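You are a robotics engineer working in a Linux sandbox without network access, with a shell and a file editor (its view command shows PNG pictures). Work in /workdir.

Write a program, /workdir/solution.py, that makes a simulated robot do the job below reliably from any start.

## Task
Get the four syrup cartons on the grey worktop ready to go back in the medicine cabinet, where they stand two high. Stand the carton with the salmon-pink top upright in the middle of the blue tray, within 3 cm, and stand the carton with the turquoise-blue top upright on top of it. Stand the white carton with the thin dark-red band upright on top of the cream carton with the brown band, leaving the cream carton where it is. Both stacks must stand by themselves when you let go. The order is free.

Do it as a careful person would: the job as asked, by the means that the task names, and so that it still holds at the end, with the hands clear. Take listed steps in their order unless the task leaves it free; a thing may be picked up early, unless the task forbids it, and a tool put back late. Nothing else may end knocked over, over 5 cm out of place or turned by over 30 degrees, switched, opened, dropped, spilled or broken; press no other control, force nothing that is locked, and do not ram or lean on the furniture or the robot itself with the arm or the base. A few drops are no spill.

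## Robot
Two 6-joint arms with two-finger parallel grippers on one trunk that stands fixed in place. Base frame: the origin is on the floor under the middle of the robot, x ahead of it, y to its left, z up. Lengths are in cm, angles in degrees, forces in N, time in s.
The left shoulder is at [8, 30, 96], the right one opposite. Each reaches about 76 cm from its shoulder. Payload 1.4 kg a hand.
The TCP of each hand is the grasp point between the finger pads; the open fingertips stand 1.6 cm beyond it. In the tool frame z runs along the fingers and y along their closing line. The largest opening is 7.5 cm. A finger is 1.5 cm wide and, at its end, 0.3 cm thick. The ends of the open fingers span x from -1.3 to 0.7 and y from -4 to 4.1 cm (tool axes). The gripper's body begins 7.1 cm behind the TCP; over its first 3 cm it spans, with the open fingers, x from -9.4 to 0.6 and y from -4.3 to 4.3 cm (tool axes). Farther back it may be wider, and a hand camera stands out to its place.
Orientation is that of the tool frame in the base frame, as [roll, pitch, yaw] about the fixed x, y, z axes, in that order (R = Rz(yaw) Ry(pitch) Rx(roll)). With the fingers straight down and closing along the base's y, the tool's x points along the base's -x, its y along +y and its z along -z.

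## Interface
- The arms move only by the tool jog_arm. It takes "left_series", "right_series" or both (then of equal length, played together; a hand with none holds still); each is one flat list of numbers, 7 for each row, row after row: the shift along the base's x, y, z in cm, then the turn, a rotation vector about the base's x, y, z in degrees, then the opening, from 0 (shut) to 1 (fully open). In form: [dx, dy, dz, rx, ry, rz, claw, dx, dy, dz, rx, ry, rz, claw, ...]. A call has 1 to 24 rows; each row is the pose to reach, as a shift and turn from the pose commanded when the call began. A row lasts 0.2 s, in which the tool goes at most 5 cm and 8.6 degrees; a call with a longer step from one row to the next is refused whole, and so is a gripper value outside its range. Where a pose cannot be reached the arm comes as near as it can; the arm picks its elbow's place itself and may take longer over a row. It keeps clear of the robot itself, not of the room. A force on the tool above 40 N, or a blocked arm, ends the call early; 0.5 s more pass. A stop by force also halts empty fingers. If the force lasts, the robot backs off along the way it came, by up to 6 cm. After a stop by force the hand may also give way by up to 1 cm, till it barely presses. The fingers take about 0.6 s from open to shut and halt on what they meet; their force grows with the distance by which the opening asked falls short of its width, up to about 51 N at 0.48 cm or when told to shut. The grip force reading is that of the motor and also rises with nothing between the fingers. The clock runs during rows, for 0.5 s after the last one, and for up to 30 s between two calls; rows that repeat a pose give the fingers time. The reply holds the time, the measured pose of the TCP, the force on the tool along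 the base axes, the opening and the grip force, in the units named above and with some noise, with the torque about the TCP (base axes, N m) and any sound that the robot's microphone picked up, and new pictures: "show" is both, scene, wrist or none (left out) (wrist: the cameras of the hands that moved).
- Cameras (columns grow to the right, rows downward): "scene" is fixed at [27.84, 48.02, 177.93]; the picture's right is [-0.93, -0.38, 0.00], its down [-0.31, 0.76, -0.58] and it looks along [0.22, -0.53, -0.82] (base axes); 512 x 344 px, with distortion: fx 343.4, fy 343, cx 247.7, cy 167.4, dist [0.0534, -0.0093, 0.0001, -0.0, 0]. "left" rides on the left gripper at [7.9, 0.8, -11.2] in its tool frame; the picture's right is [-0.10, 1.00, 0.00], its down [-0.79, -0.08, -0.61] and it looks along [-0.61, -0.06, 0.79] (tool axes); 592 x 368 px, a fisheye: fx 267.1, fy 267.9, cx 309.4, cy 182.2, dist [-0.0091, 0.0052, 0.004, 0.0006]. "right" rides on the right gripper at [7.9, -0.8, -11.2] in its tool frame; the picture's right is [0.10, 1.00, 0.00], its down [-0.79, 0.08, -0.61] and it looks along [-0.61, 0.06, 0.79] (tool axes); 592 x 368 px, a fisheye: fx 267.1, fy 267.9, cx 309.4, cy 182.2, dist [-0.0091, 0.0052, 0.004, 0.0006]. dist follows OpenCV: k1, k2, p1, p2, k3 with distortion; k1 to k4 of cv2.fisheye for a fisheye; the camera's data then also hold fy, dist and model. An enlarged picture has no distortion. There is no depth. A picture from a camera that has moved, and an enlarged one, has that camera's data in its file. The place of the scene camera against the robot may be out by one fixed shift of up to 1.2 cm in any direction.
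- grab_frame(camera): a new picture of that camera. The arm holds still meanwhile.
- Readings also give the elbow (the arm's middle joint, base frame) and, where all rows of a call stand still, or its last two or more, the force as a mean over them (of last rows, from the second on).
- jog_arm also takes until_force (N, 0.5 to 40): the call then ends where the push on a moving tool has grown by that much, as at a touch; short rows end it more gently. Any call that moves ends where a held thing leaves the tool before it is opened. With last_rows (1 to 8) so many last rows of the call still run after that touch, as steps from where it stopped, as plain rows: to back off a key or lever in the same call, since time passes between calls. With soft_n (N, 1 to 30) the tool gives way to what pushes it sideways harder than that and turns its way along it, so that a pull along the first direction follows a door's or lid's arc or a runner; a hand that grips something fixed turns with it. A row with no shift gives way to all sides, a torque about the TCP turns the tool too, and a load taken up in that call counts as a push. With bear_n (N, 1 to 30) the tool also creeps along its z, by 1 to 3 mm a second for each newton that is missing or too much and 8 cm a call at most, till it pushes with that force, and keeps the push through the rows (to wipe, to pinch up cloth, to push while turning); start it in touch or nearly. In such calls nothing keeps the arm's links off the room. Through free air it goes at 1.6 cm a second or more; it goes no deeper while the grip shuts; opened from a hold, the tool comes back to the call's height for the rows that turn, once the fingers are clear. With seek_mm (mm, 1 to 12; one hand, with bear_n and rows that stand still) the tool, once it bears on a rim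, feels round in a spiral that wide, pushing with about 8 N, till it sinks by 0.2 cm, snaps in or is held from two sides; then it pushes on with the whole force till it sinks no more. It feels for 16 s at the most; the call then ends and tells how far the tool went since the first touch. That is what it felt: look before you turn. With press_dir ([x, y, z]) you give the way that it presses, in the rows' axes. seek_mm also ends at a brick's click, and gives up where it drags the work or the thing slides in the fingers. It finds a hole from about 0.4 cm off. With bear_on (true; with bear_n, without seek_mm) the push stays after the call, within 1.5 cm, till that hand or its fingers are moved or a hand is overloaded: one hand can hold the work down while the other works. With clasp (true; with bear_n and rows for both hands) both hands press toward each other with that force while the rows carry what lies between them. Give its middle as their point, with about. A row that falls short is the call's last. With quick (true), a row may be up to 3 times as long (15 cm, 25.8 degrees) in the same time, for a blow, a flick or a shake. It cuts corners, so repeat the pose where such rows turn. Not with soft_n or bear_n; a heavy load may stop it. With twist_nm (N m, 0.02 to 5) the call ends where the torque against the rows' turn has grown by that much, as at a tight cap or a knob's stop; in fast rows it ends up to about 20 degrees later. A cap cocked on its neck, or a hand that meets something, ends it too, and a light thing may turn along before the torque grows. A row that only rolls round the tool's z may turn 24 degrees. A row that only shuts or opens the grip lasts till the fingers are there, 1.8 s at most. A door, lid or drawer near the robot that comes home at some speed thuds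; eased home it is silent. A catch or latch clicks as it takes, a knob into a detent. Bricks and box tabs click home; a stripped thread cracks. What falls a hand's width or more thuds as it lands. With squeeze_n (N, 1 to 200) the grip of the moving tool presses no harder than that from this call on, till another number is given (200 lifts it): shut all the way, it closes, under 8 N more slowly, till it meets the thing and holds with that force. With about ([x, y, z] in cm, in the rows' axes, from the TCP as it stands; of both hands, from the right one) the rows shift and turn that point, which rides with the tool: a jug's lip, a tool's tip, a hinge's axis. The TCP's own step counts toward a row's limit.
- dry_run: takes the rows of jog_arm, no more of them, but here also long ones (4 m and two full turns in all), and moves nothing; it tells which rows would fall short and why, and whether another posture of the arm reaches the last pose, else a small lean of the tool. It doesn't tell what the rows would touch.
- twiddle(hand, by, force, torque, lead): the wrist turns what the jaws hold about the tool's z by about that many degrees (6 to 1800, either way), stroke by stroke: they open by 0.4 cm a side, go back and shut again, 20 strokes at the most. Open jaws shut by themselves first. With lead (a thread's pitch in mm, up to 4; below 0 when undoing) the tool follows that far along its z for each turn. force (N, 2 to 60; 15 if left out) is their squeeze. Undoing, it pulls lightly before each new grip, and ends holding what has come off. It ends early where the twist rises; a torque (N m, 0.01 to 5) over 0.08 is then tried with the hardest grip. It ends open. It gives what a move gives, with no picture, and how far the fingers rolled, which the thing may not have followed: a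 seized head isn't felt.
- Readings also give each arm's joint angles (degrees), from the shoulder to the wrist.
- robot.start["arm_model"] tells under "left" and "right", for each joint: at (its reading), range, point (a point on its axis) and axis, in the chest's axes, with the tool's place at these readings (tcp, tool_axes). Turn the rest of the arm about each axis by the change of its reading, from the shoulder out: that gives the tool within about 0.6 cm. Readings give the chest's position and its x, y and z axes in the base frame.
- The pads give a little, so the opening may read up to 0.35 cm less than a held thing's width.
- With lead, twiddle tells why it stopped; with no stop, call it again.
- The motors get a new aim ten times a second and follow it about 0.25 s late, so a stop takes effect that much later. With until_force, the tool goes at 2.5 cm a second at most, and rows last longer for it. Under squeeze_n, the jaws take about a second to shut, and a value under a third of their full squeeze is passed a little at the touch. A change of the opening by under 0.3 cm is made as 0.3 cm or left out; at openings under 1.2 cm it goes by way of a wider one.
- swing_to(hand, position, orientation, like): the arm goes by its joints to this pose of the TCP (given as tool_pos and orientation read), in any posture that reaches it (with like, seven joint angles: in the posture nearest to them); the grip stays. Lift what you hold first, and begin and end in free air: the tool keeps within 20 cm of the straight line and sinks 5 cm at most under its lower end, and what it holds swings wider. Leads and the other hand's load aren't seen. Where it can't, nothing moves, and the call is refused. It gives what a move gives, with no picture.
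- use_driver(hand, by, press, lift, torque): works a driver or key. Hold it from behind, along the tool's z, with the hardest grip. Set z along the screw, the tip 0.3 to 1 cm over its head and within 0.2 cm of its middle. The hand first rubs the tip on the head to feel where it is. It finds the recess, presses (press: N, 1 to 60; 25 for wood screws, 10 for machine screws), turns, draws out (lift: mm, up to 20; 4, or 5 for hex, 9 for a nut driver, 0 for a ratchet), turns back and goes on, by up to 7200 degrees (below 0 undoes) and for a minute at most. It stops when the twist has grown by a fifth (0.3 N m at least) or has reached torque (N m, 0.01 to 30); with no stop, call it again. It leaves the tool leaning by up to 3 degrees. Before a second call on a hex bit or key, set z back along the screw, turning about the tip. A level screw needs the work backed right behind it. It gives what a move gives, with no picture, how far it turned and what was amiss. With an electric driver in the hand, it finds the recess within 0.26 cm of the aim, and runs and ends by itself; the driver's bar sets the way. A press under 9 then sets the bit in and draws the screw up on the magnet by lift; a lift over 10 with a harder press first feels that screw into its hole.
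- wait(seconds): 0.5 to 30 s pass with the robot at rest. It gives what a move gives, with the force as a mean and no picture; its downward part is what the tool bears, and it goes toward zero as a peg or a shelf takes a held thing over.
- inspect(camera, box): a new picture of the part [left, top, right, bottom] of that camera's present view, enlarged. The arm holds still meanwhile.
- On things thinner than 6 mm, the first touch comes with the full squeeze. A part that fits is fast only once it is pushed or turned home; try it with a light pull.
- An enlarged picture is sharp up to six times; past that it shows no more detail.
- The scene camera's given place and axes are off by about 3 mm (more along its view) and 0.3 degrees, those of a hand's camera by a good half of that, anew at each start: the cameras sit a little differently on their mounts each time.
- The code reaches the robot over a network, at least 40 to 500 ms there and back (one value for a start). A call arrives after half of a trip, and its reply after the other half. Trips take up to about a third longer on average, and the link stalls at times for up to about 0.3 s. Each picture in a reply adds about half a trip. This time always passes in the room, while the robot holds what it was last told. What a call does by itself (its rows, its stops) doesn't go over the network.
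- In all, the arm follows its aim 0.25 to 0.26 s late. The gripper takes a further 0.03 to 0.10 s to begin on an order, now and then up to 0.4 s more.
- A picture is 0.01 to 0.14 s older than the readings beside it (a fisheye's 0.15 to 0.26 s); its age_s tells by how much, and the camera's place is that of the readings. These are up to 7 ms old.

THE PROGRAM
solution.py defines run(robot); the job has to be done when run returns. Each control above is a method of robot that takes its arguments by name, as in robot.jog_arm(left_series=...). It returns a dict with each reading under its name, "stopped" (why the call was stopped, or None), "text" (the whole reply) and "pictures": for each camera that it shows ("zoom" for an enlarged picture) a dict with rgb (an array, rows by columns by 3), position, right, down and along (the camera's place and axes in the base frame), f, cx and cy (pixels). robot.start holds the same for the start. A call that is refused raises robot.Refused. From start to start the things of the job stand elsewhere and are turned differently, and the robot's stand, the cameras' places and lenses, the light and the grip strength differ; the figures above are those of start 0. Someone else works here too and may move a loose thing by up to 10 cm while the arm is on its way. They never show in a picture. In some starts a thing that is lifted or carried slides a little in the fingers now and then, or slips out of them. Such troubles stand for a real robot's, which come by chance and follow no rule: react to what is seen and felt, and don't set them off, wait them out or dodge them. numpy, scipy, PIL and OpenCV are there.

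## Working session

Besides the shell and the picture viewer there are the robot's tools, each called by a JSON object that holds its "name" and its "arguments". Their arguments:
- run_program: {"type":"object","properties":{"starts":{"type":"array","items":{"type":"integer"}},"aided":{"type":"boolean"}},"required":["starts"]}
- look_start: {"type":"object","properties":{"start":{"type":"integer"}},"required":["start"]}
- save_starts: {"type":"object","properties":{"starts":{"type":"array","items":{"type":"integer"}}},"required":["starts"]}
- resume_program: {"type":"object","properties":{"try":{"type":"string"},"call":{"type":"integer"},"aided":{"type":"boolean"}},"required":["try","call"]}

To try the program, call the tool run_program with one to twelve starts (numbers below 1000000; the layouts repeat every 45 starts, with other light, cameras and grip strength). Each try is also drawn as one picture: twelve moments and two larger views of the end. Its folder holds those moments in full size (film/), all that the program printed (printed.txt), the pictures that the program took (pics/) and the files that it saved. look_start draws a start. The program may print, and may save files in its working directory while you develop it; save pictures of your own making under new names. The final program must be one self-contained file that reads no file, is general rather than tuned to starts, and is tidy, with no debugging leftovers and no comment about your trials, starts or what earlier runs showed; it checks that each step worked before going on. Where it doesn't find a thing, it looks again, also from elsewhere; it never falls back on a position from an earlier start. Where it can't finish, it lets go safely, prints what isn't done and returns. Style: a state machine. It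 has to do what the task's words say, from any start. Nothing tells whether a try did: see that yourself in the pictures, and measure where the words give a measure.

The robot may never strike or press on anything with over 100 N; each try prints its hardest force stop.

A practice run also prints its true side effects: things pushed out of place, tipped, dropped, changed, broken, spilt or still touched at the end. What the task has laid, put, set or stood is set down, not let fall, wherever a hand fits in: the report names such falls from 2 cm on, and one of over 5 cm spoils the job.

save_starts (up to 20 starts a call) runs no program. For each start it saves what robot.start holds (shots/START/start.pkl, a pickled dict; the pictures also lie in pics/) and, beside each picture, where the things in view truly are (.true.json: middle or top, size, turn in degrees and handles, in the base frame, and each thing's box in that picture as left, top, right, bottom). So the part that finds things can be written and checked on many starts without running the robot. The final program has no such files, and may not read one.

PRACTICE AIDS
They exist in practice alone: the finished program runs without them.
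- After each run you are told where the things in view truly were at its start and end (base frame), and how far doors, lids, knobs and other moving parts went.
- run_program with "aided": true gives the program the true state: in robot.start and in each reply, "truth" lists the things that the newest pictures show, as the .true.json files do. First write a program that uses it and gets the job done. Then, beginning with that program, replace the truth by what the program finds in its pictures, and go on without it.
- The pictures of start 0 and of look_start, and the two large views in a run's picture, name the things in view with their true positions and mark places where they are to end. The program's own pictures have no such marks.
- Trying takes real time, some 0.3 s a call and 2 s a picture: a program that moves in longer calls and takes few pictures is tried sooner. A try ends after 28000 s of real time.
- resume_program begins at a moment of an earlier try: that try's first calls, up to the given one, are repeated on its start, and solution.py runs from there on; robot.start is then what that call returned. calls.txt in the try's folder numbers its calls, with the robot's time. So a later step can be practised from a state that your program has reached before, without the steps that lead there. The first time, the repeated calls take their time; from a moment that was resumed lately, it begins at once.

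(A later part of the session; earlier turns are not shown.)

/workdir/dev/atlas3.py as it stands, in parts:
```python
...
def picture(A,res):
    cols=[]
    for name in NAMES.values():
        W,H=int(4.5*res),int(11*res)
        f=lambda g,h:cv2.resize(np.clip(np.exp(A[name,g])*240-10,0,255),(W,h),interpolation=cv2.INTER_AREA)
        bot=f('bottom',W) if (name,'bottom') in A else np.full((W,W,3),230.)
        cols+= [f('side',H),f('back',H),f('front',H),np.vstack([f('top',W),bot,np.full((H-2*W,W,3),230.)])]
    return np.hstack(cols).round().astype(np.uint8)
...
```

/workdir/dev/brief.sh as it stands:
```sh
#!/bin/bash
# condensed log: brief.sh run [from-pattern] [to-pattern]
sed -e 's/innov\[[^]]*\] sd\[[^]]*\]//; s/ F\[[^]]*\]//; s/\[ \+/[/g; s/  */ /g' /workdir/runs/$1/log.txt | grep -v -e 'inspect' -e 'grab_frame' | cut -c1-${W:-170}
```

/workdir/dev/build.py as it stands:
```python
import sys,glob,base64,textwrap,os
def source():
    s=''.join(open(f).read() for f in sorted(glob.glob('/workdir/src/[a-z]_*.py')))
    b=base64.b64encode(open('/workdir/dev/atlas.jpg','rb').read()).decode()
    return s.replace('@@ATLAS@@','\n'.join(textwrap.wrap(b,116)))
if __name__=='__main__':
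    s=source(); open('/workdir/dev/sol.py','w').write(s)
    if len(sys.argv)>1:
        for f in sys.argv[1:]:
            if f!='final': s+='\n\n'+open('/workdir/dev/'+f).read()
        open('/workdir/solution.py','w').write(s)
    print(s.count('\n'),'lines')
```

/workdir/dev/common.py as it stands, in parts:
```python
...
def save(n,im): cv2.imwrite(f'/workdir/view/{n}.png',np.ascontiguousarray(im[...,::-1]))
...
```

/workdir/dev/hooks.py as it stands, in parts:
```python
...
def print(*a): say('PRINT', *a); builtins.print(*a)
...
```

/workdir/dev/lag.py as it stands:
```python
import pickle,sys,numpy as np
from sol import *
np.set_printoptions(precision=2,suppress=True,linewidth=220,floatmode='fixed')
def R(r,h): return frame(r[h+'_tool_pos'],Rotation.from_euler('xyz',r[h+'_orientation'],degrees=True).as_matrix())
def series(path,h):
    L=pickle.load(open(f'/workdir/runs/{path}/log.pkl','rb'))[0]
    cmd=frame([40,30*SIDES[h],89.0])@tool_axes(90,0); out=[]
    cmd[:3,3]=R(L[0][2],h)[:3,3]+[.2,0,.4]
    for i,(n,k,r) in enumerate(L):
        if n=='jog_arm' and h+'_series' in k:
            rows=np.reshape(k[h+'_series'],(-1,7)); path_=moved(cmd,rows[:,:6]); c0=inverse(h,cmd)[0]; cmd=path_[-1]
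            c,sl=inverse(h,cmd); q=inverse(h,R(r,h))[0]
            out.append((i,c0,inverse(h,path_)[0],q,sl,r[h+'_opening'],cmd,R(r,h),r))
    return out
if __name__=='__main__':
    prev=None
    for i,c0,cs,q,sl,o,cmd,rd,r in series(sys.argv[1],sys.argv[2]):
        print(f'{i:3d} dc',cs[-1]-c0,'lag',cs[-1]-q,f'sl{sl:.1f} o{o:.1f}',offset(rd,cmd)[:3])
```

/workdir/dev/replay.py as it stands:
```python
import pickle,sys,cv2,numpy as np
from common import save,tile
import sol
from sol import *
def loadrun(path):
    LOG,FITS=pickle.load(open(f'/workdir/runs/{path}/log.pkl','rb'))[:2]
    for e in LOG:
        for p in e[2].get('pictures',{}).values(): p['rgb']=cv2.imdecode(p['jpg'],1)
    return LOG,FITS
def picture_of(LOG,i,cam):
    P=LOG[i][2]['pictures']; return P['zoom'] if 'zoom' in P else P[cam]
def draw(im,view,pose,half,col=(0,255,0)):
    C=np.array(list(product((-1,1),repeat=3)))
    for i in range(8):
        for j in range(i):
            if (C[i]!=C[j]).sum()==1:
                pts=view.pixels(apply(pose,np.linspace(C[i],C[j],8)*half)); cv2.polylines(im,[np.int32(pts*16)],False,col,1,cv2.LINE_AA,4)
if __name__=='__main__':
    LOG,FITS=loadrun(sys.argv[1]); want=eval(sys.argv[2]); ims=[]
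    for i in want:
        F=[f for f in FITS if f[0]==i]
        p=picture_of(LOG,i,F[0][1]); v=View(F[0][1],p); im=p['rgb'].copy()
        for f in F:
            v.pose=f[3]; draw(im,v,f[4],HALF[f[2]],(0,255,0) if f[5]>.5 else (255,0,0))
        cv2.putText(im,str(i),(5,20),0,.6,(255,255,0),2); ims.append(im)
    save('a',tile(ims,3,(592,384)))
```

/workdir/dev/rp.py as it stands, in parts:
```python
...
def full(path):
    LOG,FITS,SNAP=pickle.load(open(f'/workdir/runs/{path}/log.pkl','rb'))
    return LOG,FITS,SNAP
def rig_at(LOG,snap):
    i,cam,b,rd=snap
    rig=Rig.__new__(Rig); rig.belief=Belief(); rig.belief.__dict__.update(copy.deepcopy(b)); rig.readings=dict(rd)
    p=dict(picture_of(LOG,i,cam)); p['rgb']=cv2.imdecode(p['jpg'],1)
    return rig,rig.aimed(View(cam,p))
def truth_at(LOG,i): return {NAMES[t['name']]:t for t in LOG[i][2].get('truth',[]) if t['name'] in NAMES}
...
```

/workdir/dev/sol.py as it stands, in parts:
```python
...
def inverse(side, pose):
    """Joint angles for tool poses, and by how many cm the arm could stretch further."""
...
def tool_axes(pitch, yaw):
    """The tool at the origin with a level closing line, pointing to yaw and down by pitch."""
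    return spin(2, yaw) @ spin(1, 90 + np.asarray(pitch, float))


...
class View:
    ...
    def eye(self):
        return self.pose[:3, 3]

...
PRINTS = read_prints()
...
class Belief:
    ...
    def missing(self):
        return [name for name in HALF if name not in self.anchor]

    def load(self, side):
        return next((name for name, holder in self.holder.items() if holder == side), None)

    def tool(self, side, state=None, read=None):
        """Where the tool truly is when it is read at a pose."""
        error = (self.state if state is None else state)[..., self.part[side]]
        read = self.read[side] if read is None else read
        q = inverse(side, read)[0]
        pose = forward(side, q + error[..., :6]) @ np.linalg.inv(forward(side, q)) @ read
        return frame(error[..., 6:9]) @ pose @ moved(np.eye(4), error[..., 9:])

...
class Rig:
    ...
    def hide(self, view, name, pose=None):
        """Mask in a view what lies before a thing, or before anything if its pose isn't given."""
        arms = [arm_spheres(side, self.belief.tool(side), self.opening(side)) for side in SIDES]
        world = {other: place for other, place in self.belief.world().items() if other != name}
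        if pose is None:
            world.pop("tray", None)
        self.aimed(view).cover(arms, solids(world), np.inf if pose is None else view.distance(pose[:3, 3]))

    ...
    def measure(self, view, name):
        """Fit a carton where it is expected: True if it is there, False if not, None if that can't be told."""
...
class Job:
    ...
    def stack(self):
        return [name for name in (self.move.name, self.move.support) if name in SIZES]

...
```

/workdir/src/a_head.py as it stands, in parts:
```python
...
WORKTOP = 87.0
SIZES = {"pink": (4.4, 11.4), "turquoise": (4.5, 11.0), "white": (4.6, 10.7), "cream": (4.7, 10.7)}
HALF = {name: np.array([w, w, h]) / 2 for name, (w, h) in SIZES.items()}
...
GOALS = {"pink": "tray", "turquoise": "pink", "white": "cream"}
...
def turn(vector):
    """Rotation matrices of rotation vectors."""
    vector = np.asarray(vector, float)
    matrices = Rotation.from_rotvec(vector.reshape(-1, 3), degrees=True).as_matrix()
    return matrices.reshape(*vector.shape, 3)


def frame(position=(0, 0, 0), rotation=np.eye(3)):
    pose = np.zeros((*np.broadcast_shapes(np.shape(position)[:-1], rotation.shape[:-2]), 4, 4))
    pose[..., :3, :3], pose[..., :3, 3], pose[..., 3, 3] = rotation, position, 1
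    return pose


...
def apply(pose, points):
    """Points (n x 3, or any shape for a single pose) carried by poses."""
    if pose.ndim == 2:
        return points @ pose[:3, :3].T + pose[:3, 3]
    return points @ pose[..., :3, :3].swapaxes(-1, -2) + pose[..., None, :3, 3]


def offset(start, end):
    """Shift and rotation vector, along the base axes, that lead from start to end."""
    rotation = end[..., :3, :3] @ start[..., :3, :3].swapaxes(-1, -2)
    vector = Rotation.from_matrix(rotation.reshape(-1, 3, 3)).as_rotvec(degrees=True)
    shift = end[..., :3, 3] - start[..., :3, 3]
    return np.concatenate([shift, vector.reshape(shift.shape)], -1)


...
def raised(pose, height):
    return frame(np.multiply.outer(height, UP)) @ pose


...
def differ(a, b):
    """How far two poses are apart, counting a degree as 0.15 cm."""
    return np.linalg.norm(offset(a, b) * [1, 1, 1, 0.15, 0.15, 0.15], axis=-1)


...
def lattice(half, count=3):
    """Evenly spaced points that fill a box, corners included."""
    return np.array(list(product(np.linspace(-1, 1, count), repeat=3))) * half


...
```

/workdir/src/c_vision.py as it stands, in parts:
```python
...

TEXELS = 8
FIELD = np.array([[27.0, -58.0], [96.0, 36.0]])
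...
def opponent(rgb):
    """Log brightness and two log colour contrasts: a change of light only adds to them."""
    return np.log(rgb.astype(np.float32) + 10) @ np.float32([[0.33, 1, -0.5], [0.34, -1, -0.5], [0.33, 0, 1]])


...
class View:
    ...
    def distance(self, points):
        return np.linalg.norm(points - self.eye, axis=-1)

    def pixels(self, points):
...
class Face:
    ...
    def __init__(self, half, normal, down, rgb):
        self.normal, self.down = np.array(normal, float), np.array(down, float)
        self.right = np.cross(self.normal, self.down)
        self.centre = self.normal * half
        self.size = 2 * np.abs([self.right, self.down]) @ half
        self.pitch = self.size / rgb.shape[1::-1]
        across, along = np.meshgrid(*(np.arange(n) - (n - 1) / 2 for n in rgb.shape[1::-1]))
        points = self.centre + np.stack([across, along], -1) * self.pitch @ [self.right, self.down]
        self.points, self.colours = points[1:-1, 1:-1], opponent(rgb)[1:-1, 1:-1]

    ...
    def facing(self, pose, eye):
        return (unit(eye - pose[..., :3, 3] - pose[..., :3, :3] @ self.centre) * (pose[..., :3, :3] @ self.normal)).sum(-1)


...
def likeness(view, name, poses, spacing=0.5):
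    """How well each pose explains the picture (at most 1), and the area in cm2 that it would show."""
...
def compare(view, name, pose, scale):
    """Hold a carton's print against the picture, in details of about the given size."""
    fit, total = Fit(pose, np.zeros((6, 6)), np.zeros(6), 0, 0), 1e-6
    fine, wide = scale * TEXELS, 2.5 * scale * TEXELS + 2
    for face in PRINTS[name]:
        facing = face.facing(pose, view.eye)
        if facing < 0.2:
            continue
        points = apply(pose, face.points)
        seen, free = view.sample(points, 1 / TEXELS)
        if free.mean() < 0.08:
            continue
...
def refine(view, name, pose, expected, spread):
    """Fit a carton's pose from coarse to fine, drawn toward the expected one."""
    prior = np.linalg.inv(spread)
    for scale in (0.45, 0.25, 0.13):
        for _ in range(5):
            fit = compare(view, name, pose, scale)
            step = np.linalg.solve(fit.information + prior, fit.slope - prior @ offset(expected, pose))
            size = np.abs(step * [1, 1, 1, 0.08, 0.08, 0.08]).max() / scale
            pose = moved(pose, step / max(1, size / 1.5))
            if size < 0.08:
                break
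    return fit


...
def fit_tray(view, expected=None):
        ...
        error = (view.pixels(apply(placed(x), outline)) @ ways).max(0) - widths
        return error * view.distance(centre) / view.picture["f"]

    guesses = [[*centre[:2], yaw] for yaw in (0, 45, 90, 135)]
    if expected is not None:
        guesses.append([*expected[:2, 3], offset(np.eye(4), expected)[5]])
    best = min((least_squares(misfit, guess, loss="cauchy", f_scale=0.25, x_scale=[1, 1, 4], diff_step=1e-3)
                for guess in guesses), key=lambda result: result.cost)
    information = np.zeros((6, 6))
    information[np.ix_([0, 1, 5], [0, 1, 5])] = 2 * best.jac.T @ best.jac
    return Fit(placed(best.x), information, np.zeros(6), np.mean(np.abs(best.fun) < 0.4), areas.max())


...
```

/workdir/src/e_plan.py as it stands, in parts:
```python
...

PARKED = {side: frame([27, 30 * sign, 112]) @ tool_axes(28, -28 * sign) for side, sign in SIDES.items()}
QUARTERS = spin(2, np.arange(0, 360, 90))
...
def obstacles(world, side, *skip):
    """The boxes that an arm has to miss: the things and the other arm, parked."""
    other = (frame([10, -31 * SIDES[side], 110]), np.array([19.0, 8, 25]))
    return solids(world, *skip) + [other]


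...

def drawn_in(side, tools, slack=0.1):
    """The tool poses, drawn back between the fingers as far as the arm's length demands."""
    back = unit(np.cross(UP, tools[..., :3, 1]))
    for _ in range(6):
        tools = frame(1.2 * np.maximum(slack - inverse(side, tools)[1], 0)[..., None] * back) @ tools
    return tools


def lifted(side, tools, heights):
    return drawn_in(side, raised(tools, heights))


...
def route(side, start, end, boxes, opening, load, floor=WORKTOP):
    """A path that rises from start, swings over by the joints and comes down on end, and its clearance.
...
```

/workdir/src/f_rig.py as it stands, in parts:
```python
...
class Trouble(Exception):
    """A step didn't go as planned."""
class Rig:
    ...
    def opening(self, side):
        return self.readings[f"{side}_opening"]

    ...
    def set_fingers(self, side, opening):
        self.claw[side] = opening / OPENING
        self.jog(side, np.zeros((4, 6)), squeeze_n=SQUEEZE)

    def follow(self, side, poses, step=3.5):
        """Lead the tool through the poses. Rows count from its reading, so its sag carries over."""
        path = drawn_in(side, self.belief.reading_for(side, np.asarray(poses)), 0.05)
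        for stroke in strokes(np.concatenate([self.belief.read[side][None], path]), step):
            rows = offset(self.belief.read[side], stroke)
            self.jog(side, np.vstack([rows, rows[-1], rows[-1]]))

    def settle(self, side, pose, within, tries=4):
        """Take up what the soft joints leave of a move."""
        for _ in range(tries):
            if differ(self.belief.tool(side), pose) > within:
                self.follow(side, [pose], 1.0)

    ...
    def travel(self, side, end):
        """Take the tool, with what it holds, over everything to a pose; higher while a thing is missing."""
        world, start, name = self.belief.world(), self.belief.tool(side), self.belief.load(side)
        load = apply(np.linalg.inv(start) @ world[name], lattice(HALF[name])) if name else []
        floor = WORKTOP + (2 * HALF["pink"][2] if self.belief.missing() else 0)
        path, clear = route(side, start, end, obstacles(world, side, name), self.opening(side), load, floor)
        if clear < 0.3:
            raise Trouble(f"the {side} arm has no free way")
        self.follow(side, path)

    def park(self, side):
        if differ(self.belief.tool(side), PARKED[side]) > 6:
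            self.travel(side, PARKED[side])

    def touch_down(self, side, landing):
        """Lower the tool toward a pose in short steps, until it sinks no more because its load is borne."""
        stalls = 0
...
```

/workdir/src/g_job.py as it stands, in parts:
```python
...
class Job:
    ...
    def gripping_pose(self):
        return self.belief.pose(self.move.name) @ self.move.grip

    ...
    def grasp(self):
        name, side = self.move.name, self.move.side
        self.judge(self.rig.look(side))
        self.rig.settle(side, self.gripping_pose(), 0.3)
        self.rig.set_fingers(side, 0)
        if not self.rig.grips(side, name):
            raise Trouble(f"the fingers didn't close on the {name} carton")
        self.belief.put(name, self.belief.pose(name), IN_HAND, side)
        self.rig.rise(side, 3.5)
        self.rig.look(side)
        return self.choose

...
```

```bash
cd /workdir/dev; cat > t_aspect.py <<'E'
from rp import *
import glob,os
A=pickle.load(open('atlas8.pkl','rb')); GROUP={0:'side',2:'side',1:'back',3:'front'}; R={}
def band(g,s,mask):
    b=lambda s:cv2.GaussianBlur(g*mask,(0,0),s)/(cv2.GaussianBlur(mask,(0,0),s)+1e-4); return (b(s)-b(4*s+2))*mask
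for path in sorted(glob.glob('../runs/010_*')):
    L,F,S=full(os.path.basename(path)); T=truth_at(L,0)
    for i in range(len(L)): T.update(truth_at(L,i))
    for s in S:
        if s[1]=='scene' or L[s[0]][0]!='inspect': continue
        rig,v=rig_at(L,s)
        for n in SIZES:
            fs=[f for f in F if f[0]==s[0] and f[2]==n and f[5]>.4]
            if not fs: continue
            pose=frame(fs[0][4][:3,3],turn([0,0,T[n]['yaw']])); rig.hide(v,n,pose)
            if differ(pose,fs[0][4])>1: continue
            for k in range(4):
                fc=PRINTS[n][k]; cs=fc.facing(pose,v.eye); res=cs*v.picture['f']/v.distance(pose[:3,3])
                if cs<.7 or res<7: continue
                a,b=np.meshgrid((np.arange(90)+.5)/90-.5,(np.arange(220)+.5)/220-.5)
                uv=v.pixels(apply(pose,fc.centre+np.stack([a,b],-1)*fc.size@[fc.right,fc.down]))
                im=np.log(cv2.remap(v.picture['rgb'],uv,None,cv2.INTER_CUBIC).astype(np.float32)+10).mean(2); fr=cv2.remap(v.free,uv,None,cv2.INTER_NEAREST)
                if fr.mean()<.9: continue
                mask=np.zeros_like(im); mask[5:-5,5:-5]=1; Hm=np.eye(2,3,dtype=np.float32)
                try:
                    for sg in (3,1.5,.8): cc,Hm=cv2.findTransformECC(band(A[n,GROUP[k]].mean(2),sg,mask),band(im,sg,mask*fr),Hm,cv2.MOTION_AFFINE,(3,60,1e-5),np.uint8(mask*fr),1)
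                except cv2.error: continue
                if cc>.7: R.setdefault((n,GROUP[k]),[]).append((Hm[0,0],Hm[1,1],Hm[0,0]/Hm[1,1]))
for k in sorted(R): r=np.array(R[k]); print(k,len(r),np.median(r,0)*100,r.std(0)[2].round(3))
pickle.dump({k:np.median(np.array(R[k])[:,2]) for k in R},open('aspect.pkl','wb'))
E
python t_aspect.py
```

```text
('cream', 'back') 9 [ 98.72  98.42 100.03] 0.004
('cream', 'front') 13 [97.14 99.31 97.83] 0.003
('cream', 'side') 21 [99.18 99.41 99.72] 0.003
('pink', 'back') 4 [92.67 99.16 93.39] 0.002
('pink', 'front') 15 [94.61 99.64 95.10] 0.003
('pink', 'side') 23 [98.65 99.19 99.44] 0.005
('turquoise', 'back') 6 [97.13 98.94 98.05] 0.003
('turquoise', 'front') 13 [95.86 99.25 96.61] 0.002
('turquoise', 'side') 4 [99.42 99.59 99.88] 0.002
('white', 'back') 12 [97.46 99.19 98.36] 0.003
('white', 'front') 6 [97.63 99.42 98.15] 0.002
('white', 'side') 16 [ 99.32  99.13 100.06] 0.005
```

```bash
cd /workdir/dev; cat > atlas9.py <<'E'
import pickle,cv2,numpy as np
from common import save
from atlas3 import picture
A=pickle.load(open('atlas8.pkl','rb')); old=pickle.load(open('atlas6.pkl','rb')); asp=pickle.load(open('aspect.pkl','rb'))
d=(old['turquoise','front']-A['turquoise','front'])[:,12:-12]; y=np.linspace(-1,1,220)
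A['turquoise','front']+=np.stack([np.polyval(np.polyfit(y[5:-5],np.median(d[5:-5,:,c],1),3),y) for c in range(3)],1)[:,None].astype(np.float32)
for (n,g),T in A.items():
    if g=='top': A[n,g]=cv2.copyMakeBorder(T[4:-4,4:-4],4,4,4,4,cv2.BORDER_REPLICATE); continue
    sy=.993; sx=sy*asp[n,g]
    A[n,g]=cv2.warpAffine(T,np.float32([[sx,0,44.5*(1-sx)],[0,sy,109.5*(1-sy)]]),(90,220),flags=cv2.INTER_CUBIC,borderMode=cv2.BORDER_REPLICATE)
pickle.dump(A,open('atlas9.pkl','wb'))
cv2.imwrite('atlas.webp',picture(A,12)[...,::-1],[cv2.IMWRITE_WEBP_QUALITY,72]); a=cv2.imread('atlas.webp')
save('a',cv2.resize(a[...,::-1],None,fx=2,fy=2,interpolation=cv2.INTER_CUBIC))
E
python atlas9.py; ls -la atlas.webp; sed -i 's/atlas.jpg/atlas.webp/' build.py; python - <<'E'
def sub(path,old,new):
    s=open(path).read(); assert s.count(old)==1,(path,old); open(path,'w').write(s.replace(old,new))
p='/workdir/src/c_vision.py'
sub(p,'TEXELS = 8','TEXELS = 12')
sub(p,'points[1:-1, 1:-1], opponent(rgb)[1:-1, 1:-1]','points[2:-2, 2:-2], opponent(rgb)[2:-2, 2:-2]')
sub(p,'2.5 * scale * TEXELS + 2','(2.5 * scale + 0.25) * TEXELS')
sub(p,'''    for scale in (0.45, 0.25, 0.13):
        for _ in range(5):''','''    pixel = view.distance(pose[:3, 3]) / view.picture["f"]
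    for scale in [0.45, 0.25] + [scale for scale in (0.13, 0.07) if scale > 0.6 * pixel]:
        for _ in range(5):''')
sub('/workdir/src/e_plan.py','tool_axes(28, -28 * sign)','tool_axes(32, -28 * sign)')
E
python build.py; cat > t_hand.py <<'E'
from rp import *
import glob,os,time
def run(paths,verbose=True):
  for path in paths:
    L,F,S=full(path); ref={}; out={}
    for s in S:
        rig,v=rig_at(L,s); b=rig.belief
        for n in GOALS:
            if n not in b.anchor or s[1]=='scene': continue
            side=s[1]; rel=np.linalg.inv(b.tool(side))@b.pose(n)
            if not b.holder[n]:
                if n not in out and np.linalg.norm(rel[:3,3])<6: rig.measure(v,n); ref[n]=np.linalg.inv(b.tool(side))@b.pose(n)
                continue
            if b.holder[n]!=side: continue
            if n not in out: out[n]=[]; ref[n]=b.anchor[n]
            e=b.tool(side)@ref[n]; rig.hide(v,n,e); t0=time.time()
            if likeness(v,n,e[None])[1][0]<8: continue
            f=refine(v,n,e,e,np.diag([1,1,1,8,8,8.])**2); d=offset(ref[n],np.linalg.inv(b.tool(side))@f.pose)
            out[n].append(f'#{s[0]} q{f.quality:.2f} '+np.array2string(d,precision=1))
    for n in out: print(path[-7:],n[:2],' '.join(out[n]))
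if __name__=='__main__': run([os.path.basename(p) for p in sorted(glob.glob('../runs/'+sys.argv[1]+'*'))])
E
python t_hand.py 009
```

```text
-rw-r--r-- 1 agent agent 10378 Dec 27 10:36 atlas.webp
1382 lines
_start3 pi #26 q0.74 [-0.0  0.0 -0.1 -0.4 -0.1 -0.1] #29 q0.66 [ 0.0 -0.1 -0.1 -0.1 -0.2 -0.1] #47 q0.66 [ 0.1 -0.0 -0.1 -0.6  0.7 -0.5]
_start3 tu #71 q0.88 [ 0.0 -0.2 -0.0 -0.2  0.3  0.1] #74 q0.89 [ 0.0 -0.2 -0.1 -0.3  0.4  0.0] #94 q0.88 [ 0.0 -0.3 -0.2 -0.2  1.1 -0.1]
_start3 wh #112 q0.89 [-0.0 -0.1  0.1 -0.2  0.1  0.5] #114 q0.91 [ 0.0 -0.1  0.1 -0.2  0.1  0.4] #126 q0.93 [ 0.0 -0.1  0.1 -0.2  0.3  0.4]
_start5 wh #24 q0.73 [ 0.1 -0.5 -0.1  1.3  0.1  0.7] #26 q0.66 [ 0.1 -0.5 -0.0  0.8 -0.2  0.4] #39 q0.63 [ 0.2 -0.6 -0.1  2.1  2.2  1.3]
_start5 pi #59 q0.69 [-0.1 -0.1 -0.1 -0.9  1.2  0.5] #61 q0.66 [-0.1 -0.2 -0.2 -0.6  1.4  0.7] #73 q0.50 [-0.4 -0.2  0.2  0.9 -0.2  2.3]
_start5 tu #91 q0.63 [-0.0 -0.1  0.1 -0.9  1.3  0.1] #93 q0.68 [ 0.0 -0.2  0.1 -0.8  1.2  0.1] #103 q0.71 [-0.1 -0.2  0.1 -0.8  1.6 -0.0]
_start6 wh #24 q0.65 [-0.2 -0.1  0.2  0.4  1.2  0.7] #26 q0.73 [ 0.1 -0.1  0.6  0.2 -0.0  0.7] #38 q0.69 [-0.0 -0.1  0.4 -0.1 -3.3  0.6]
_start6 pi #63 q0.78 [-0.1 -0.1  0.2  0.3 -0.4 -0.2] #66 q0.62 [-0.1 -0.2  0.2  0.1  0.2 -0.2] #78 q0.43 [-0.1  0.3  0.2  2.5  1.1  2.4]
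_start6 tu #95 q0.70 [ 0.0 -0.4 -0.0 -0.1  0.5  0.0] #97 q0.74 [ 0.0 -0.4 -0.1  0.1  0.3  0.0] #104 q0.73 [ 0.0 -0.4 -0.1 -0.1  0.4  0.0] #106 q0.73 [ 0.0 -0.3 -0.1 -0.2  0.4  0.1] #117 q0.71 [ 0.1 -0.4 -0.1  0.1  0.6  0.1]
_start7 wh #25 q0.90 [-0.0 -0.0  0.0  0.3 -0.3  0.5] #27 q0.90 [-0.0  0.0 -0.0  0.2 -0.2  0.4] #41 q0.91 [-0.1 -0.0 -0.0  0.4 -0.2  0.5]
_start7 pi #61 q0.61 [-0.0 -0.2 -0.0  0.5  0.6  0.6] #64 q0.53 [ 0.1 -0.1 -0.2 -0.6  2.2 -0.2] #76 q0.28 [ 0.2 -0.3  0.1  2.1 -3.0 -1.4]
_start7 tu #90 q0.68 [-0.0 -0.2  0.1  0.5  0.7  0.7] #92 q0.65 [-0.1 -0.2  0.1  0.6  0.9  0.6] #101 q0.67 [-0.1 -0.2  0.1  0.9  0.9  0.7]
```

View /workdir/view/a.png

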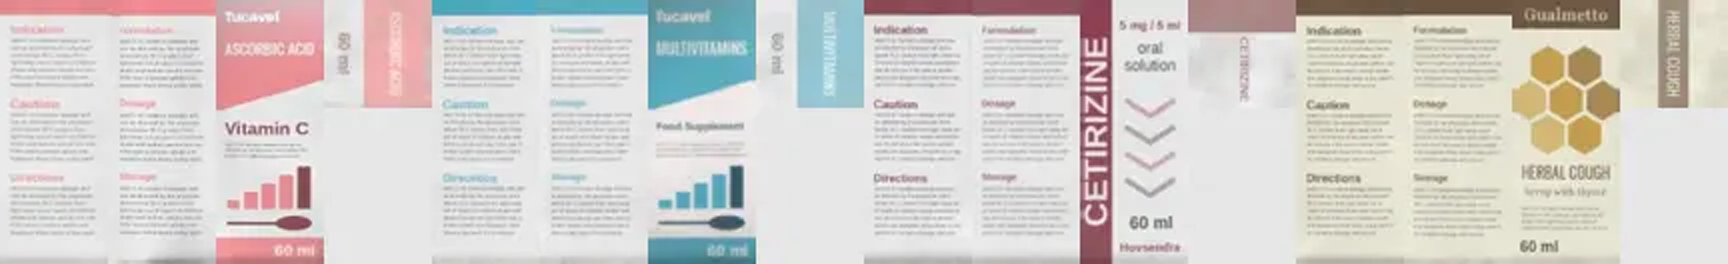

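```bash
cd /workdir/dev; python - <<'E'
import pickle
L=pickle.load(open('/workdir/runs/009_start7/log.pkl','rb'))[0]
print([l for l in L[63][2]['text'].split('\n') if not l.startswith(('left_','right_','chest'))], [k for k in L[63][2] if not k.startswith(('left_','right_'))])
E
python lag.py 009_start7 right | sed -n 2,16p
python - <<'E'
s=open('atlas9.py').read()
s=s.replace("    sy=.993;","""    if g!='front' or n in ('white','cream'):
        k=206 if g!='front' else 214
        T[k:]=T[k-2:k].mean(0)
        if g!='front':
            lum=cv2.GaussianBlur(cv2.dilate(cv2.GaussianBlur(T,(0,0),1),np.ones((1,25))),(0,0),5); paper=np.median(lum[40:180],(0,1)); T[20:]-=(lum-paper)[20:]*np.clip((np.arange(20,220)-180)/15,0,1)[:,None,None]
    sy=.993;""")
s=s.replace("cv2.imwrite('atlas.webp',picture(A,12)[...,::-1],[cv2.IMWRITE_WEBP_QUALITY,72]);","from PIL import Image; Image.fromarray(picture(A,12)).save('atlas.webp',quality=84,method=6);")
open('atlas9.py','w').write(s)
E
python atlas9.py; ls -la atlas.webp; python build.py; python t_hand.py 009 | cut -c1-200 | grep -e pi -e 6
```

```text
['t: 109.3', 'right hand out of reach, approached as far as the arm can: row 8 (row 8: the arm is stretched; short by 0.9 cm and 1.0 degrees)', "right joints allow a turn about the tool's z of: [110.0, -120.0]"] ['stopped', 'text', 't', 'right hand out of reach, approached as far as the arm can', "right joints allow a turn about the tool's z of", 'chest position', 'chest axes', 'truth', 'pictures']
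 49 dc [ 21.28  23.98  -6.40 -29.74 -40.96  37.42] lag [-0.07  1.01 -1.96  0.55 -0.02  0.15] sl14.5 o7.5 [0.54 0.05 0.54]
 50 dc [ 18.65  21.68  -5.74 -27.15 -36.88  32.01] lag [ 0.00  0.60 -1.22  0.46  0.06 -0.18] sl12.8 o7.5 [0.30 0.17 0.22]
 54 dc [0.00 0.00 0.00 0.00 0.00 0.00] lag [ 0.01  0.65 -1.34  0.64 -0.02 -0.05] sl12.8 o7.5 [0.30 0.16 0.23]
 55 dc [ 0.70  0.45  4.37 -4.04 -0.34  1.28] lag [ 0.02  0.61 -0.79  0.37  0.13  0.52] sl14.1 o7.5 [ 0.24  0.19 -0.06]
 56 dc [ 0.01  0.01  0.50 -0.29  0.14  0.56] lag [-0.07  0.56 -0.49  0.10  0.35 -0.10] sl14.2 o7.5 [ 0.20  0.12 -0.19]
 57 dc [ -0.08   4.32   8.95 -13.29   0.22  -0.62] lag [-0.19  0.31 -0.03 -0.69  0.61 -0.78] sl17.1 o7.5 [ 0.19  0.04 -0.18]
 59 dc [0.00 0.00 0.00 0.00 0.00 0.00] lag [-0.22  0.10 -0.81  0.78  0.49 -0.21] sl17.1 o4.4 [0.20 0.01 0.17]
 60 dc [ 0.00 -2.89 -4.68  7.57 -0.00  0.00] lag [-0.19 -1.26 -2.03  0.67  0.15 -0.27] sl15.6 o4.4 [0.59 0.18 1.98]
 62 dc [ -7.59  22.65 -51.14  14.27  32.03 -18.96] lag [-0.45  1.13 -3.86  1.02  0.81 -0.37] sl3.2 o4.4 [ 0.74 -0.02  1.34]
 63 dc [ -6.72  22.21 -20.58 -14.93  27.96 -18.63] lag [ -0.55   0.08  15.42 -18.11   1.87  -1.11] sl0.8 o4.4 [ 2.35  0.39 -5.60]
 68 dc [  0.12   7.19  10.72 -21.90  -0.59   0.01] lag [-0.47 11.31 -6.18 -7.72  1.68 -1.02] sl1.8 o4.4 [ 2.42  0.45 -5.90]
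 69 dc [ 0.07  0.96 -0.08 -0.86 -0.20  0.07] lag [-0.42 11.79 -7.28 -7.18  1.50 -0.97] sl1.8 o4.4 [ 2.46  0.48 -5.81]
 70 dc [ 0.03  0.51  0.18 -0.75 -0.13  0.04] lag [-0.44 11.79 -7.36 -7.36  1.43 -0.93] sl1.8 o4.4 [ 2.45  0.43 -5.69]
 71 dc [-0.01  0.35  0.64 -1.19 -0.09  0.04] lag [-0.51 12.01 -8.14 -6.70  1.60 -0.89] sl1.9 o4.4 [ 2.47  0.40 -5.58]
 72 dc [-0.04  0.46  0.22 -0.68  0.09  0.05] lag [-0.50 12.46 -8.80 -6.28  1.65 -0.83] sl1.9 o4.4 [ 2.48  0.43 -5.76]
-rw-r--r-- 1 agent agent 14192 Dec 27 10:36 atlas.webp
1426 lines
_start3 pi #26 q0.77 [-0.0 -0.0 -0.1 -0.1 -0.1  0.1] #29 q0.71 [ 0.0 -0.1 -0.1  0.1 -0.2  0.0] #47 q0.69 [ 0.1 -0.1 -0.1 -0.1  1.1 -0.2]
_start3 wh #112 q0.90 [-0.0 -0.1  0.0 -0.1 -0.1  0.5] #114 q0.93 [ 0.0 -0.1  0.0 -0.1  0.0  0.4] #126 q0.94 [ 0.0 -0.1  0.1 -0.1  0.2  0.4]
_start5 wh #24 q0.75 [ 0.1 -0.5 -0.1  1.1 -0.3  0.6] #26 q0.72 [ 0.1 -0.5 -0.0  0.8 -0.3  0.4] #39 q0.71 [ 0.1 -0.5 -0.1  0.7 -0.2  0.3]
_start5 pi #59 q0.72 [-0.1 -0.2 -0.1 -0.5  1.0  0.6] #61 q0.69 [-0.1 -0.2 -0.2 -0.3  1.2  0.7] #73 q0.50 [-0.4 -0.2  0.2  0.4 -0.7  1.5]
_start5 tu #91 q0.67 [-0.0 -0.1  0.1 -1.1  1.1 -0.1] #93 q0.72 [ 0.0 -0.2  0.1 -0.9  1.1 -0.0] #103 q0.74 [-0.1 -0.1  0.1 -0.9  1.4 -0.1]
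_start6 wh #24 q0.67 [-0.2 -0.0  0.2  0.2 -0.1  0.5] #26 q0.77 [ 0.1 -0.0  0.5 -0.4 -1.2  0.3] #38 q0.73 [ 0.0 -0.0  0.5 -0.3 -1.1  0.4]
_start6 pi #63 q0.83 [-0.1 -0.1  0.2  0.4 -0.3 -0.2] #66 q0.66 [-0.1 -0.3  0.2  0.1  0.2 -0.2] #78 q0.63 [-0.2 -0.3  0.3  0.5  0.0  0.2]
_start6 tu #95 q0.73 [ 0.0 -0.4 -0.0  0.0  0.1  0.1] #97 q0.76 [ 0.0 -0.4 -0.1  0.2 -0.0  0.1] #104 q0.75 [-0.0 -0.4 -0.1 -0.0  0.1  0.1] #106 q0.76 [-0.0 -0.4 -0.1 -0.1 -0.0  0.1] #117 q0.74 [ 0.0 -0
_start7 pi #61 q0.63 [-0.0 -0.3 -0.0  0.8  0.4  0.7] #64 q0.60 [ 0.0 -0.2 -0.1  0.3  0.5  0.4] #76 q0.27 [ 0.2 -0.3  0.1  2.2 -2.1 -1.0]
_start7 tu #90 q0.72 [-0.0 -0.2  0.1  0.3  0.7  0.5] #92 q0.68 [-0.1 -0.2  0.1  0.4  0.8  0.5] #101 q0.71 [-0.1 -0.2  0.1  0.7  0.8  0.6]
```

```bash
cd /workdir/dev; python - <<'E'
def sub(path,old,new):
    s=open(path).read(); assert s.count(old)==1,(path,old); open(path,'w').write(s.replace(old,new))
sub('../src/c_vision.py','''    information = np.zeros((6, 6))
    information[np.ix_''','''    best.x[2] += 180 * np.round((guesses[-1][2] - best.x[2]) / 180)
    information = np.zeros((6, 6))
    information[np.ix_''')
sub('../src/e_plan.py','''def drawn_in(side, tools, slack=0.1):''','''def drawn_in(side, tools, slack):''')
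sub('../src/e_plan.py','''    return drawn_in(side, raised(tools, heights))
''','''    """The tool poses raised, and drawn back so that a stretched arm gains slack as it rises."""
    slack = np.minimum(np.maximum(inverse(side, tools)[1], 0.1) + 0.1 * heights, 1.8)
    return drawn_in(side, raised(tools, heights), slack)
''')
sub('../src/f_rig.py','''        world, start, name = self.belief.world(), self.belief.tool(side), self.belief.load(side)
        load = apply(np.linalg.inv(start) @ world[name], lattice(HALF[name])) if name else []
        floor = WORKTOP + (2 * HALF["pink"][2] if self.belief.missing() else 0)
        path, clear = route(side, start, end, obstacles(world, side, name), self.opening(side), load, floor)
        if clear < 0.3:
            raise Trouble(f"the {side} arm has no free way")
        self.follow(side, path)
''','''        floor = WORKTOP + (2 * HALF["pink"][2] if self.belief.missing() else 0)
        for _ in range(3):
            world, start, name = self.belief.world(), self.belief.tool(side), self.belief.load(side)
            load = apply(np.linalg.inv(start) @ world[name], lattice(HALF[name])) if name else []
            path, clear = route(side, start, end, obstacles(world, side, name), self.opening(side), load, floor)
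            if clear < 0.3:
                raise Trouble(f"the {side} arm has no free way")
            self.follow(side, path)
            if differ(self.belief.tool(side), end) < 4:
                return
        raise Trouble(f"the {side} arm didn't arrive")
''')
sub('../src/g_job.py','''        self.rig.settle(side, self.gripping_pose(), 0.3)
        self.rig.set_fingers(side, 0)''','''        self.rig.settle(side, self.gripping_pose(), 0.5, 2)
        self.rig.set_fingers(side, 0)''')
E
./brief.sh 010_start18 | sed -n 1,40p | grep -v '^ #' | cut -c1-150; python build.py hooks.py; python t_plan.py "(0,1,2,12,15,30,33,43)"
```

```text
== clear_view 
== survey 
 tray scene True q0.93 [80.37 -9.68] T err[-0.03 0.32]
 identify scene pink at[49.51 -17.74 92.70] tilt0 True q0.79/25 q0.02/1 q0.30/10 q0.40/13 T err[0.05 0.46 -0.00]
 identify scene turquoise at[68.67 7.35 92.50] tilt0 False q0.10/4 q0.09/4 q0.07/3 q0.04/2 
 identify scene turquoise at[27.89 -0.47 92.50] tilt0 False q0.25/7 q0.02/1 q0.13/4 q0.05/2 
 identify scene turquoise at[66.15 -7.92 92.50] tilt0 False q0.03/1 q0.03/1 q0.02/1 q0.04/2 
 identify scene white at[51.80 -1.49 92.35] tilt0 True q0.87/27 q0.42/13 q0.37/13 q0.42/13 T err[0.06 0.38 0.05]
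 identify scene cream at[62.90 2.50 92.35] tilt0 True q0.93/36 q0.02/1 q0.42/14 q0.07/2 T err[0.02 0.32 0.05]
 left white True q0.55/25 T err[0.10 0.30 0.05]
 left cream True q0.77/31 T err[0.01 0.29 0.05]
 left pink True q0.53/17 T err[0.06 0.25 -0.00]
 identify left turquoise at[49.20 9.59 92.50] tilt0 False q0.06/2 q0.10/5 q0.06/2 q0.08/3 
 identify left turquoise at[49.72 17.10 92.50] tilt0 False q0.11/5 q0.12/5 q0.07/3 q0.07/3 
 right white True q0.01/1 q0.60/30 T err[0.07 0.27 0.05]
 right pink True q0.51/12 T err[0.04 0.26 -0.00]
 right cream True q0.62/18 T err[0.06 0.29 0.05]
 identify right turquoise at[48.84 -12.78 92.50] tilt0 False q0.12/3 q0.03/1 q0.11/3 q0.13/3 
TROUBLE not found: turquoise
PRINT Setback: not found: turquoise
== recover 
== survey 
 identify scene turquoise at[69.35 7.33 92.50] tilt0 False q0.10/4 q0.09/4 q0.07/3 q0.04/2 
 identify scene turquoise at[29.57 -0.68 92.50] tilt0 False q0.12/4 q0.06/2 q0.24/7 q0.02/0 
 identify scene turquoise at[66.38 1.11 92.50] tilt0 False q0.06/1 q0.01/0 q0.02/0 q0.04/2 
 left white True q0.55/25 T err[0.08 0.29 0.06]
 left cream True q0.72/32 T err[0.08 0.27 0.05]
 left pink True q0.52/17 T err[0.12 0.27 -0.00]
 identify left turquoise at[49.13 9.52 92.50] tilt0 False q0.05/2 q0.09/5 q0.06/2 q0.08/3 
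 identify left turquoise at[48.60 16.40 92.50] tilt0 False q0.09/3 q0.07/2 q0.08/3 q0.01/1 
 right white True q0.60/31 T err[0.10 0.27 0.06]
 right cream True q0.63/18 T err[0.09 0.27 0.05]
 right pink True q0.52/12 T err[0.12 0.28 -0.01]
 identify right turquoise at[74.78 -29.25 92.50] tilt0 True q0.69/21 q0.53/19 q0.12/6 q0.61/19 T err[0.32 0.54 0.00]
 left white True q0.80/36 T err[0.08 0.30 0.06]
 left pink True q0.76/24 T err[0.08 0.28 -0.01]
1519 linesTraceback (most recent call last):
  File "/workdir/dev/t_plan.py", line 8, in <module>
    print(s,f'{sum(m.cost for m in ms):.0f}',' | '.join(show(m,W) for m in ms),f'{time.time()-t0:.1f}s',flush=True)
                                             ~~~~~~~~~~^^^^^^^^^^^^^^^^^^^^^^^
  File "/workdir/dev/t_plan.py", line 8, in <genexpr>
    print(s,f'{sum(m.cost for m in ms):.0f}',' | '.join(show(m,W) for m in ms),f'{time.time()-t0:.1f}s',flush=True)
                                                        ~~~~^^^^^
  File "/workdir/dev/t_plan.py", line 3, in show
    t=m.target@m.grip; return f"{m.name[:2]} {m.side[0]} c{m.cost:.0f} p{np.degrees(np.arcsin(-m.grip[2,2])):.0f} s{np.hypot(*m.grip[:2,3]):.1f} b{HALF[m.name][2]-m.grip[2,3]:.1f} l{tilt(m.target):.0f}"+(f" o{apart(upright(m.target,m.name,0),W['tray']):.1f}" if m.support=='tray' else '')+('' if m.support else f' STOP{m.target[:2,3].round()}')
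                                                                                                                                                                                                                       ^^^^^^^
NameError: name 'upright' is not defined. Did you mean: 'copyright'?
```

```bash
cd /workdir; ls; wc -l src/*.py dev/*.py | tail -60; cat src/a_head.py
```

```text
dev
pics
runs
shots
solution.py
src
start0
view
   121 src/a_head.py
    75 src/b_arm.py
   292 src/c_vision.py
   109 src/d_belief.py
   284 src/e_plan.py
   206 src/f_rig.py
   183 src/g_job.py
   114 src/vision0.py
    43 dev/atlas1.py
    20 dev/atlas2.py
    50 dev/atlas3.py
    13 dev/atlas4.py
    34 dev/atlas5.py
    50 dev/atlas6.py
    31 dev/atlas7.py
    48 dev/atlas8.py
    18 dev/atlas9.py
    12 dev/build.py
    33 dev/carve.py
     6 dev/collect.py
    21 dev/common.py
    30 dev/errfit.py
    12 dev/exp2.py
    23 dev/exp3.py
    35 dev/handerr.py
    13 dev/handerr2.py
    84 dev/hooks.py
    18 dev/lag.py
    59 dev/lib0.py
    23 dev/plot.py
    26 dev/replay.py
    24 dev/rp.py
  1433 dev/sol.py
    11 dev/t35.py
    30 dev/t_aspect.py
    31 dev/t_dim.py
    14 dev/t_fail.py
    21 dev/t_hand.py
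     8 dev/t_kin.py
    17 dev/t_park.py
    15 dev/t_pick.py
     8 dev/t_plan.py
    41 dev/t_rank.py
    32 dev/t_rank2.py
    38 dev/t_rank3.py
    13 dev/t_route.py
    26 dev/t_search.py
    15 dev/t_tint.py
    10 dev/t_tray.py
    19 dev/t_tray2.py
  3892 total
"""Stack four syrup cartons two high: pink in the tray with turquoise on it, white on cream.

The cartons are found by matching their print, the tray by its outline. One Kalman filter holds
their poses together with the errors of the scene camera and of the arms' readings. A planner picks
the hand, grip and order of work, and a state machine carries out and checks each step.

Lengths are in cm, angles in degrees; poses are 4 x 4 matrices in the base frame.
"""
import base64
from dataclasses import dataclass
from itertools import product

import cv2
import numpy as np
from scipy.linalg import block_diag
from scipy.optimize import least_squares
from scipy.spatial import Delaunay
from scipy.spatial.transform import Rotation

WORKTOP = 87.0
SIZES = {"pink": (4.4, 11.4), "turquoise": (4.5, 11.0), "white": (4.6, 10.7), "cream": (4.7, 10.7)}
HALF = {name: np.array([w, w, h]) / 2 for name, (w, h) in SIZES.items()}
HALF["tray"] = np.array([15.0, 9.5, 2.5])
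TRAY_FLOOR = 0.4
GOALS = {"pink": "tray", "turquoise": "pink", "white": "cream"}
SIDES = {"left": 1, "right": -1}
OTHER = {"left": "right", "right": "left"}
UP = np.array([0.0, 0.0, 1.0])


# ---------------------------------------------------------------- geometry

def unit(v):
    return v / (np.linalg.norm(v, axis=-1, keepdims=True) + 1e-12)


def turn(vector):
    """Rotation matrices of rotation vectors."""
    vector = np.asarray(vector, float)
    matrices = Rotation.from_rotvec(vector.reshape(-1, 3), degrees=True).as_matrix()
    return matrices.reshape(*vector.shape, 3)


def frame(position=(0, 0, 0), rotation=np.eye(3)):
    pose = np.zeros((*np.broadcast_shapes(np.shape(position)[:-1], rotation.shape[:-2]), 4, 4))
    pose[..., :3, :3], pose[..., :3, 3], pose[..., 3, 3] = rotation, position, 1
    return pose


def spin(axis, angle):
    """Poses turned about the x (0), y (1) or z (2) axis."""
    return frame(rotation=turn(np.multiply.outer(angle, np.eye(3)[axis])))


def apply(pose, points):
    """Points (n x 3, or any shape for a single pose) carried by poses."""
    if pose.ndim == 2:
        return points @ pose[:3, :3].T + pose[:3, 3]
    return points @ pose[..., :3, :3].swapaxes(-1, -2) + pose[..., None, :3, 3]


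def offset(start, end):
    """Shift and rotation vector, along the base axes, that lead from start to end."""
    rotation = end[..., :3, :3] @ start[..., :3, :3].swapaxes(-1, -2)
    vector = Rotation.from_matrix(rotation.reshape(-1, 3, 3)).as_rotvec(degrees=True)
    shift = end[..., :3, 3] - start[..., :3, 3]
    return np.concatenate([shift, vector.reshape(shift.shape)], -1)


def moved(pose, by):
    by = np.asarray(by, float)
    return frame(pose[..., :3, 3] + by[..., :3], turn(by[..., 3:]) @ pose[..., :3, :3])


def raised(pose, height):
    return frame(np.multiply.outer(height, UP)) @ pose


def tilt(pose):
    return np.degrees(np.arccos(np.clip(pose[..., 2, 2], -1, 1)))


def apart(a, b):
    """Horizontal distance of two poses."""
    return np.linalg.norm(a[..., :2, 3] - b[..., :2, 3], axis=-1)


def differ(a, b):
    """How far two poses are apart, counting a degree as 0.15 cm."""
    return np.linalg.norm(offset(a, b) * [1, 1, 1, 0.15, 0.15, 0.15], axis=-1)


def lowest(pose, half):
    """Height of a box's lowest corner."""
    return pose[..., 2, 3] - np.abs(pose[..., 2, :3]) @ half


def lattice(half, count=3):
    """Evenly spaced points that fill a box, corners included."""
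    return np.array(list(product(np.linspace(-1, 1, count), repeat=3))) * half


def box_distance(points, pose, half):
    beyond = np.abs((points - pose[:3, 3].astype(points.dtype)) @ pose[:3, :3].astype(points.dtype))
    beyond -= half.astype(points.dtype)
    outside = np.maximum(beyond, 0)
    deepest = np.maximum(np.maximum(beyond[..., 0], beyond[..., 1]), beyond[..., 2])
    return np.sqrt(np.einsum("...i,...i", outside, outside)) + np.minimum(deepest, 0)


def strokes(poses, step):
    """A path cut into calls of rows, each easing in and out; a degree counts as 0.6 cm."""
    legs = offset(poses[:-1], poses[1:])
    marks = np.cumsum(np.r_[0, np.linalg.norm(legs * [1, 1, 1, 0.6, 0.6, 0.6], axis=1) + 1e-6])
    rows = 1.5 * marks[-1] / step
    calls = int(np.ceil(rows / 22))
    rows = int(np.ceil(rows / calls))
    share = np.arange(calls)[:, None] + np.sin(np.arange(1, rows + 1) / rows * np.pi / 2) ** 2
    place = np.interp(share / calls * marks[-1], marks, np.arange(len(poses)))
    leg = np.minimum(place.astype(int), len(legs) - 1)
    return moved(poses[leg], legs[leg] * (place - leg)[..., None])
```

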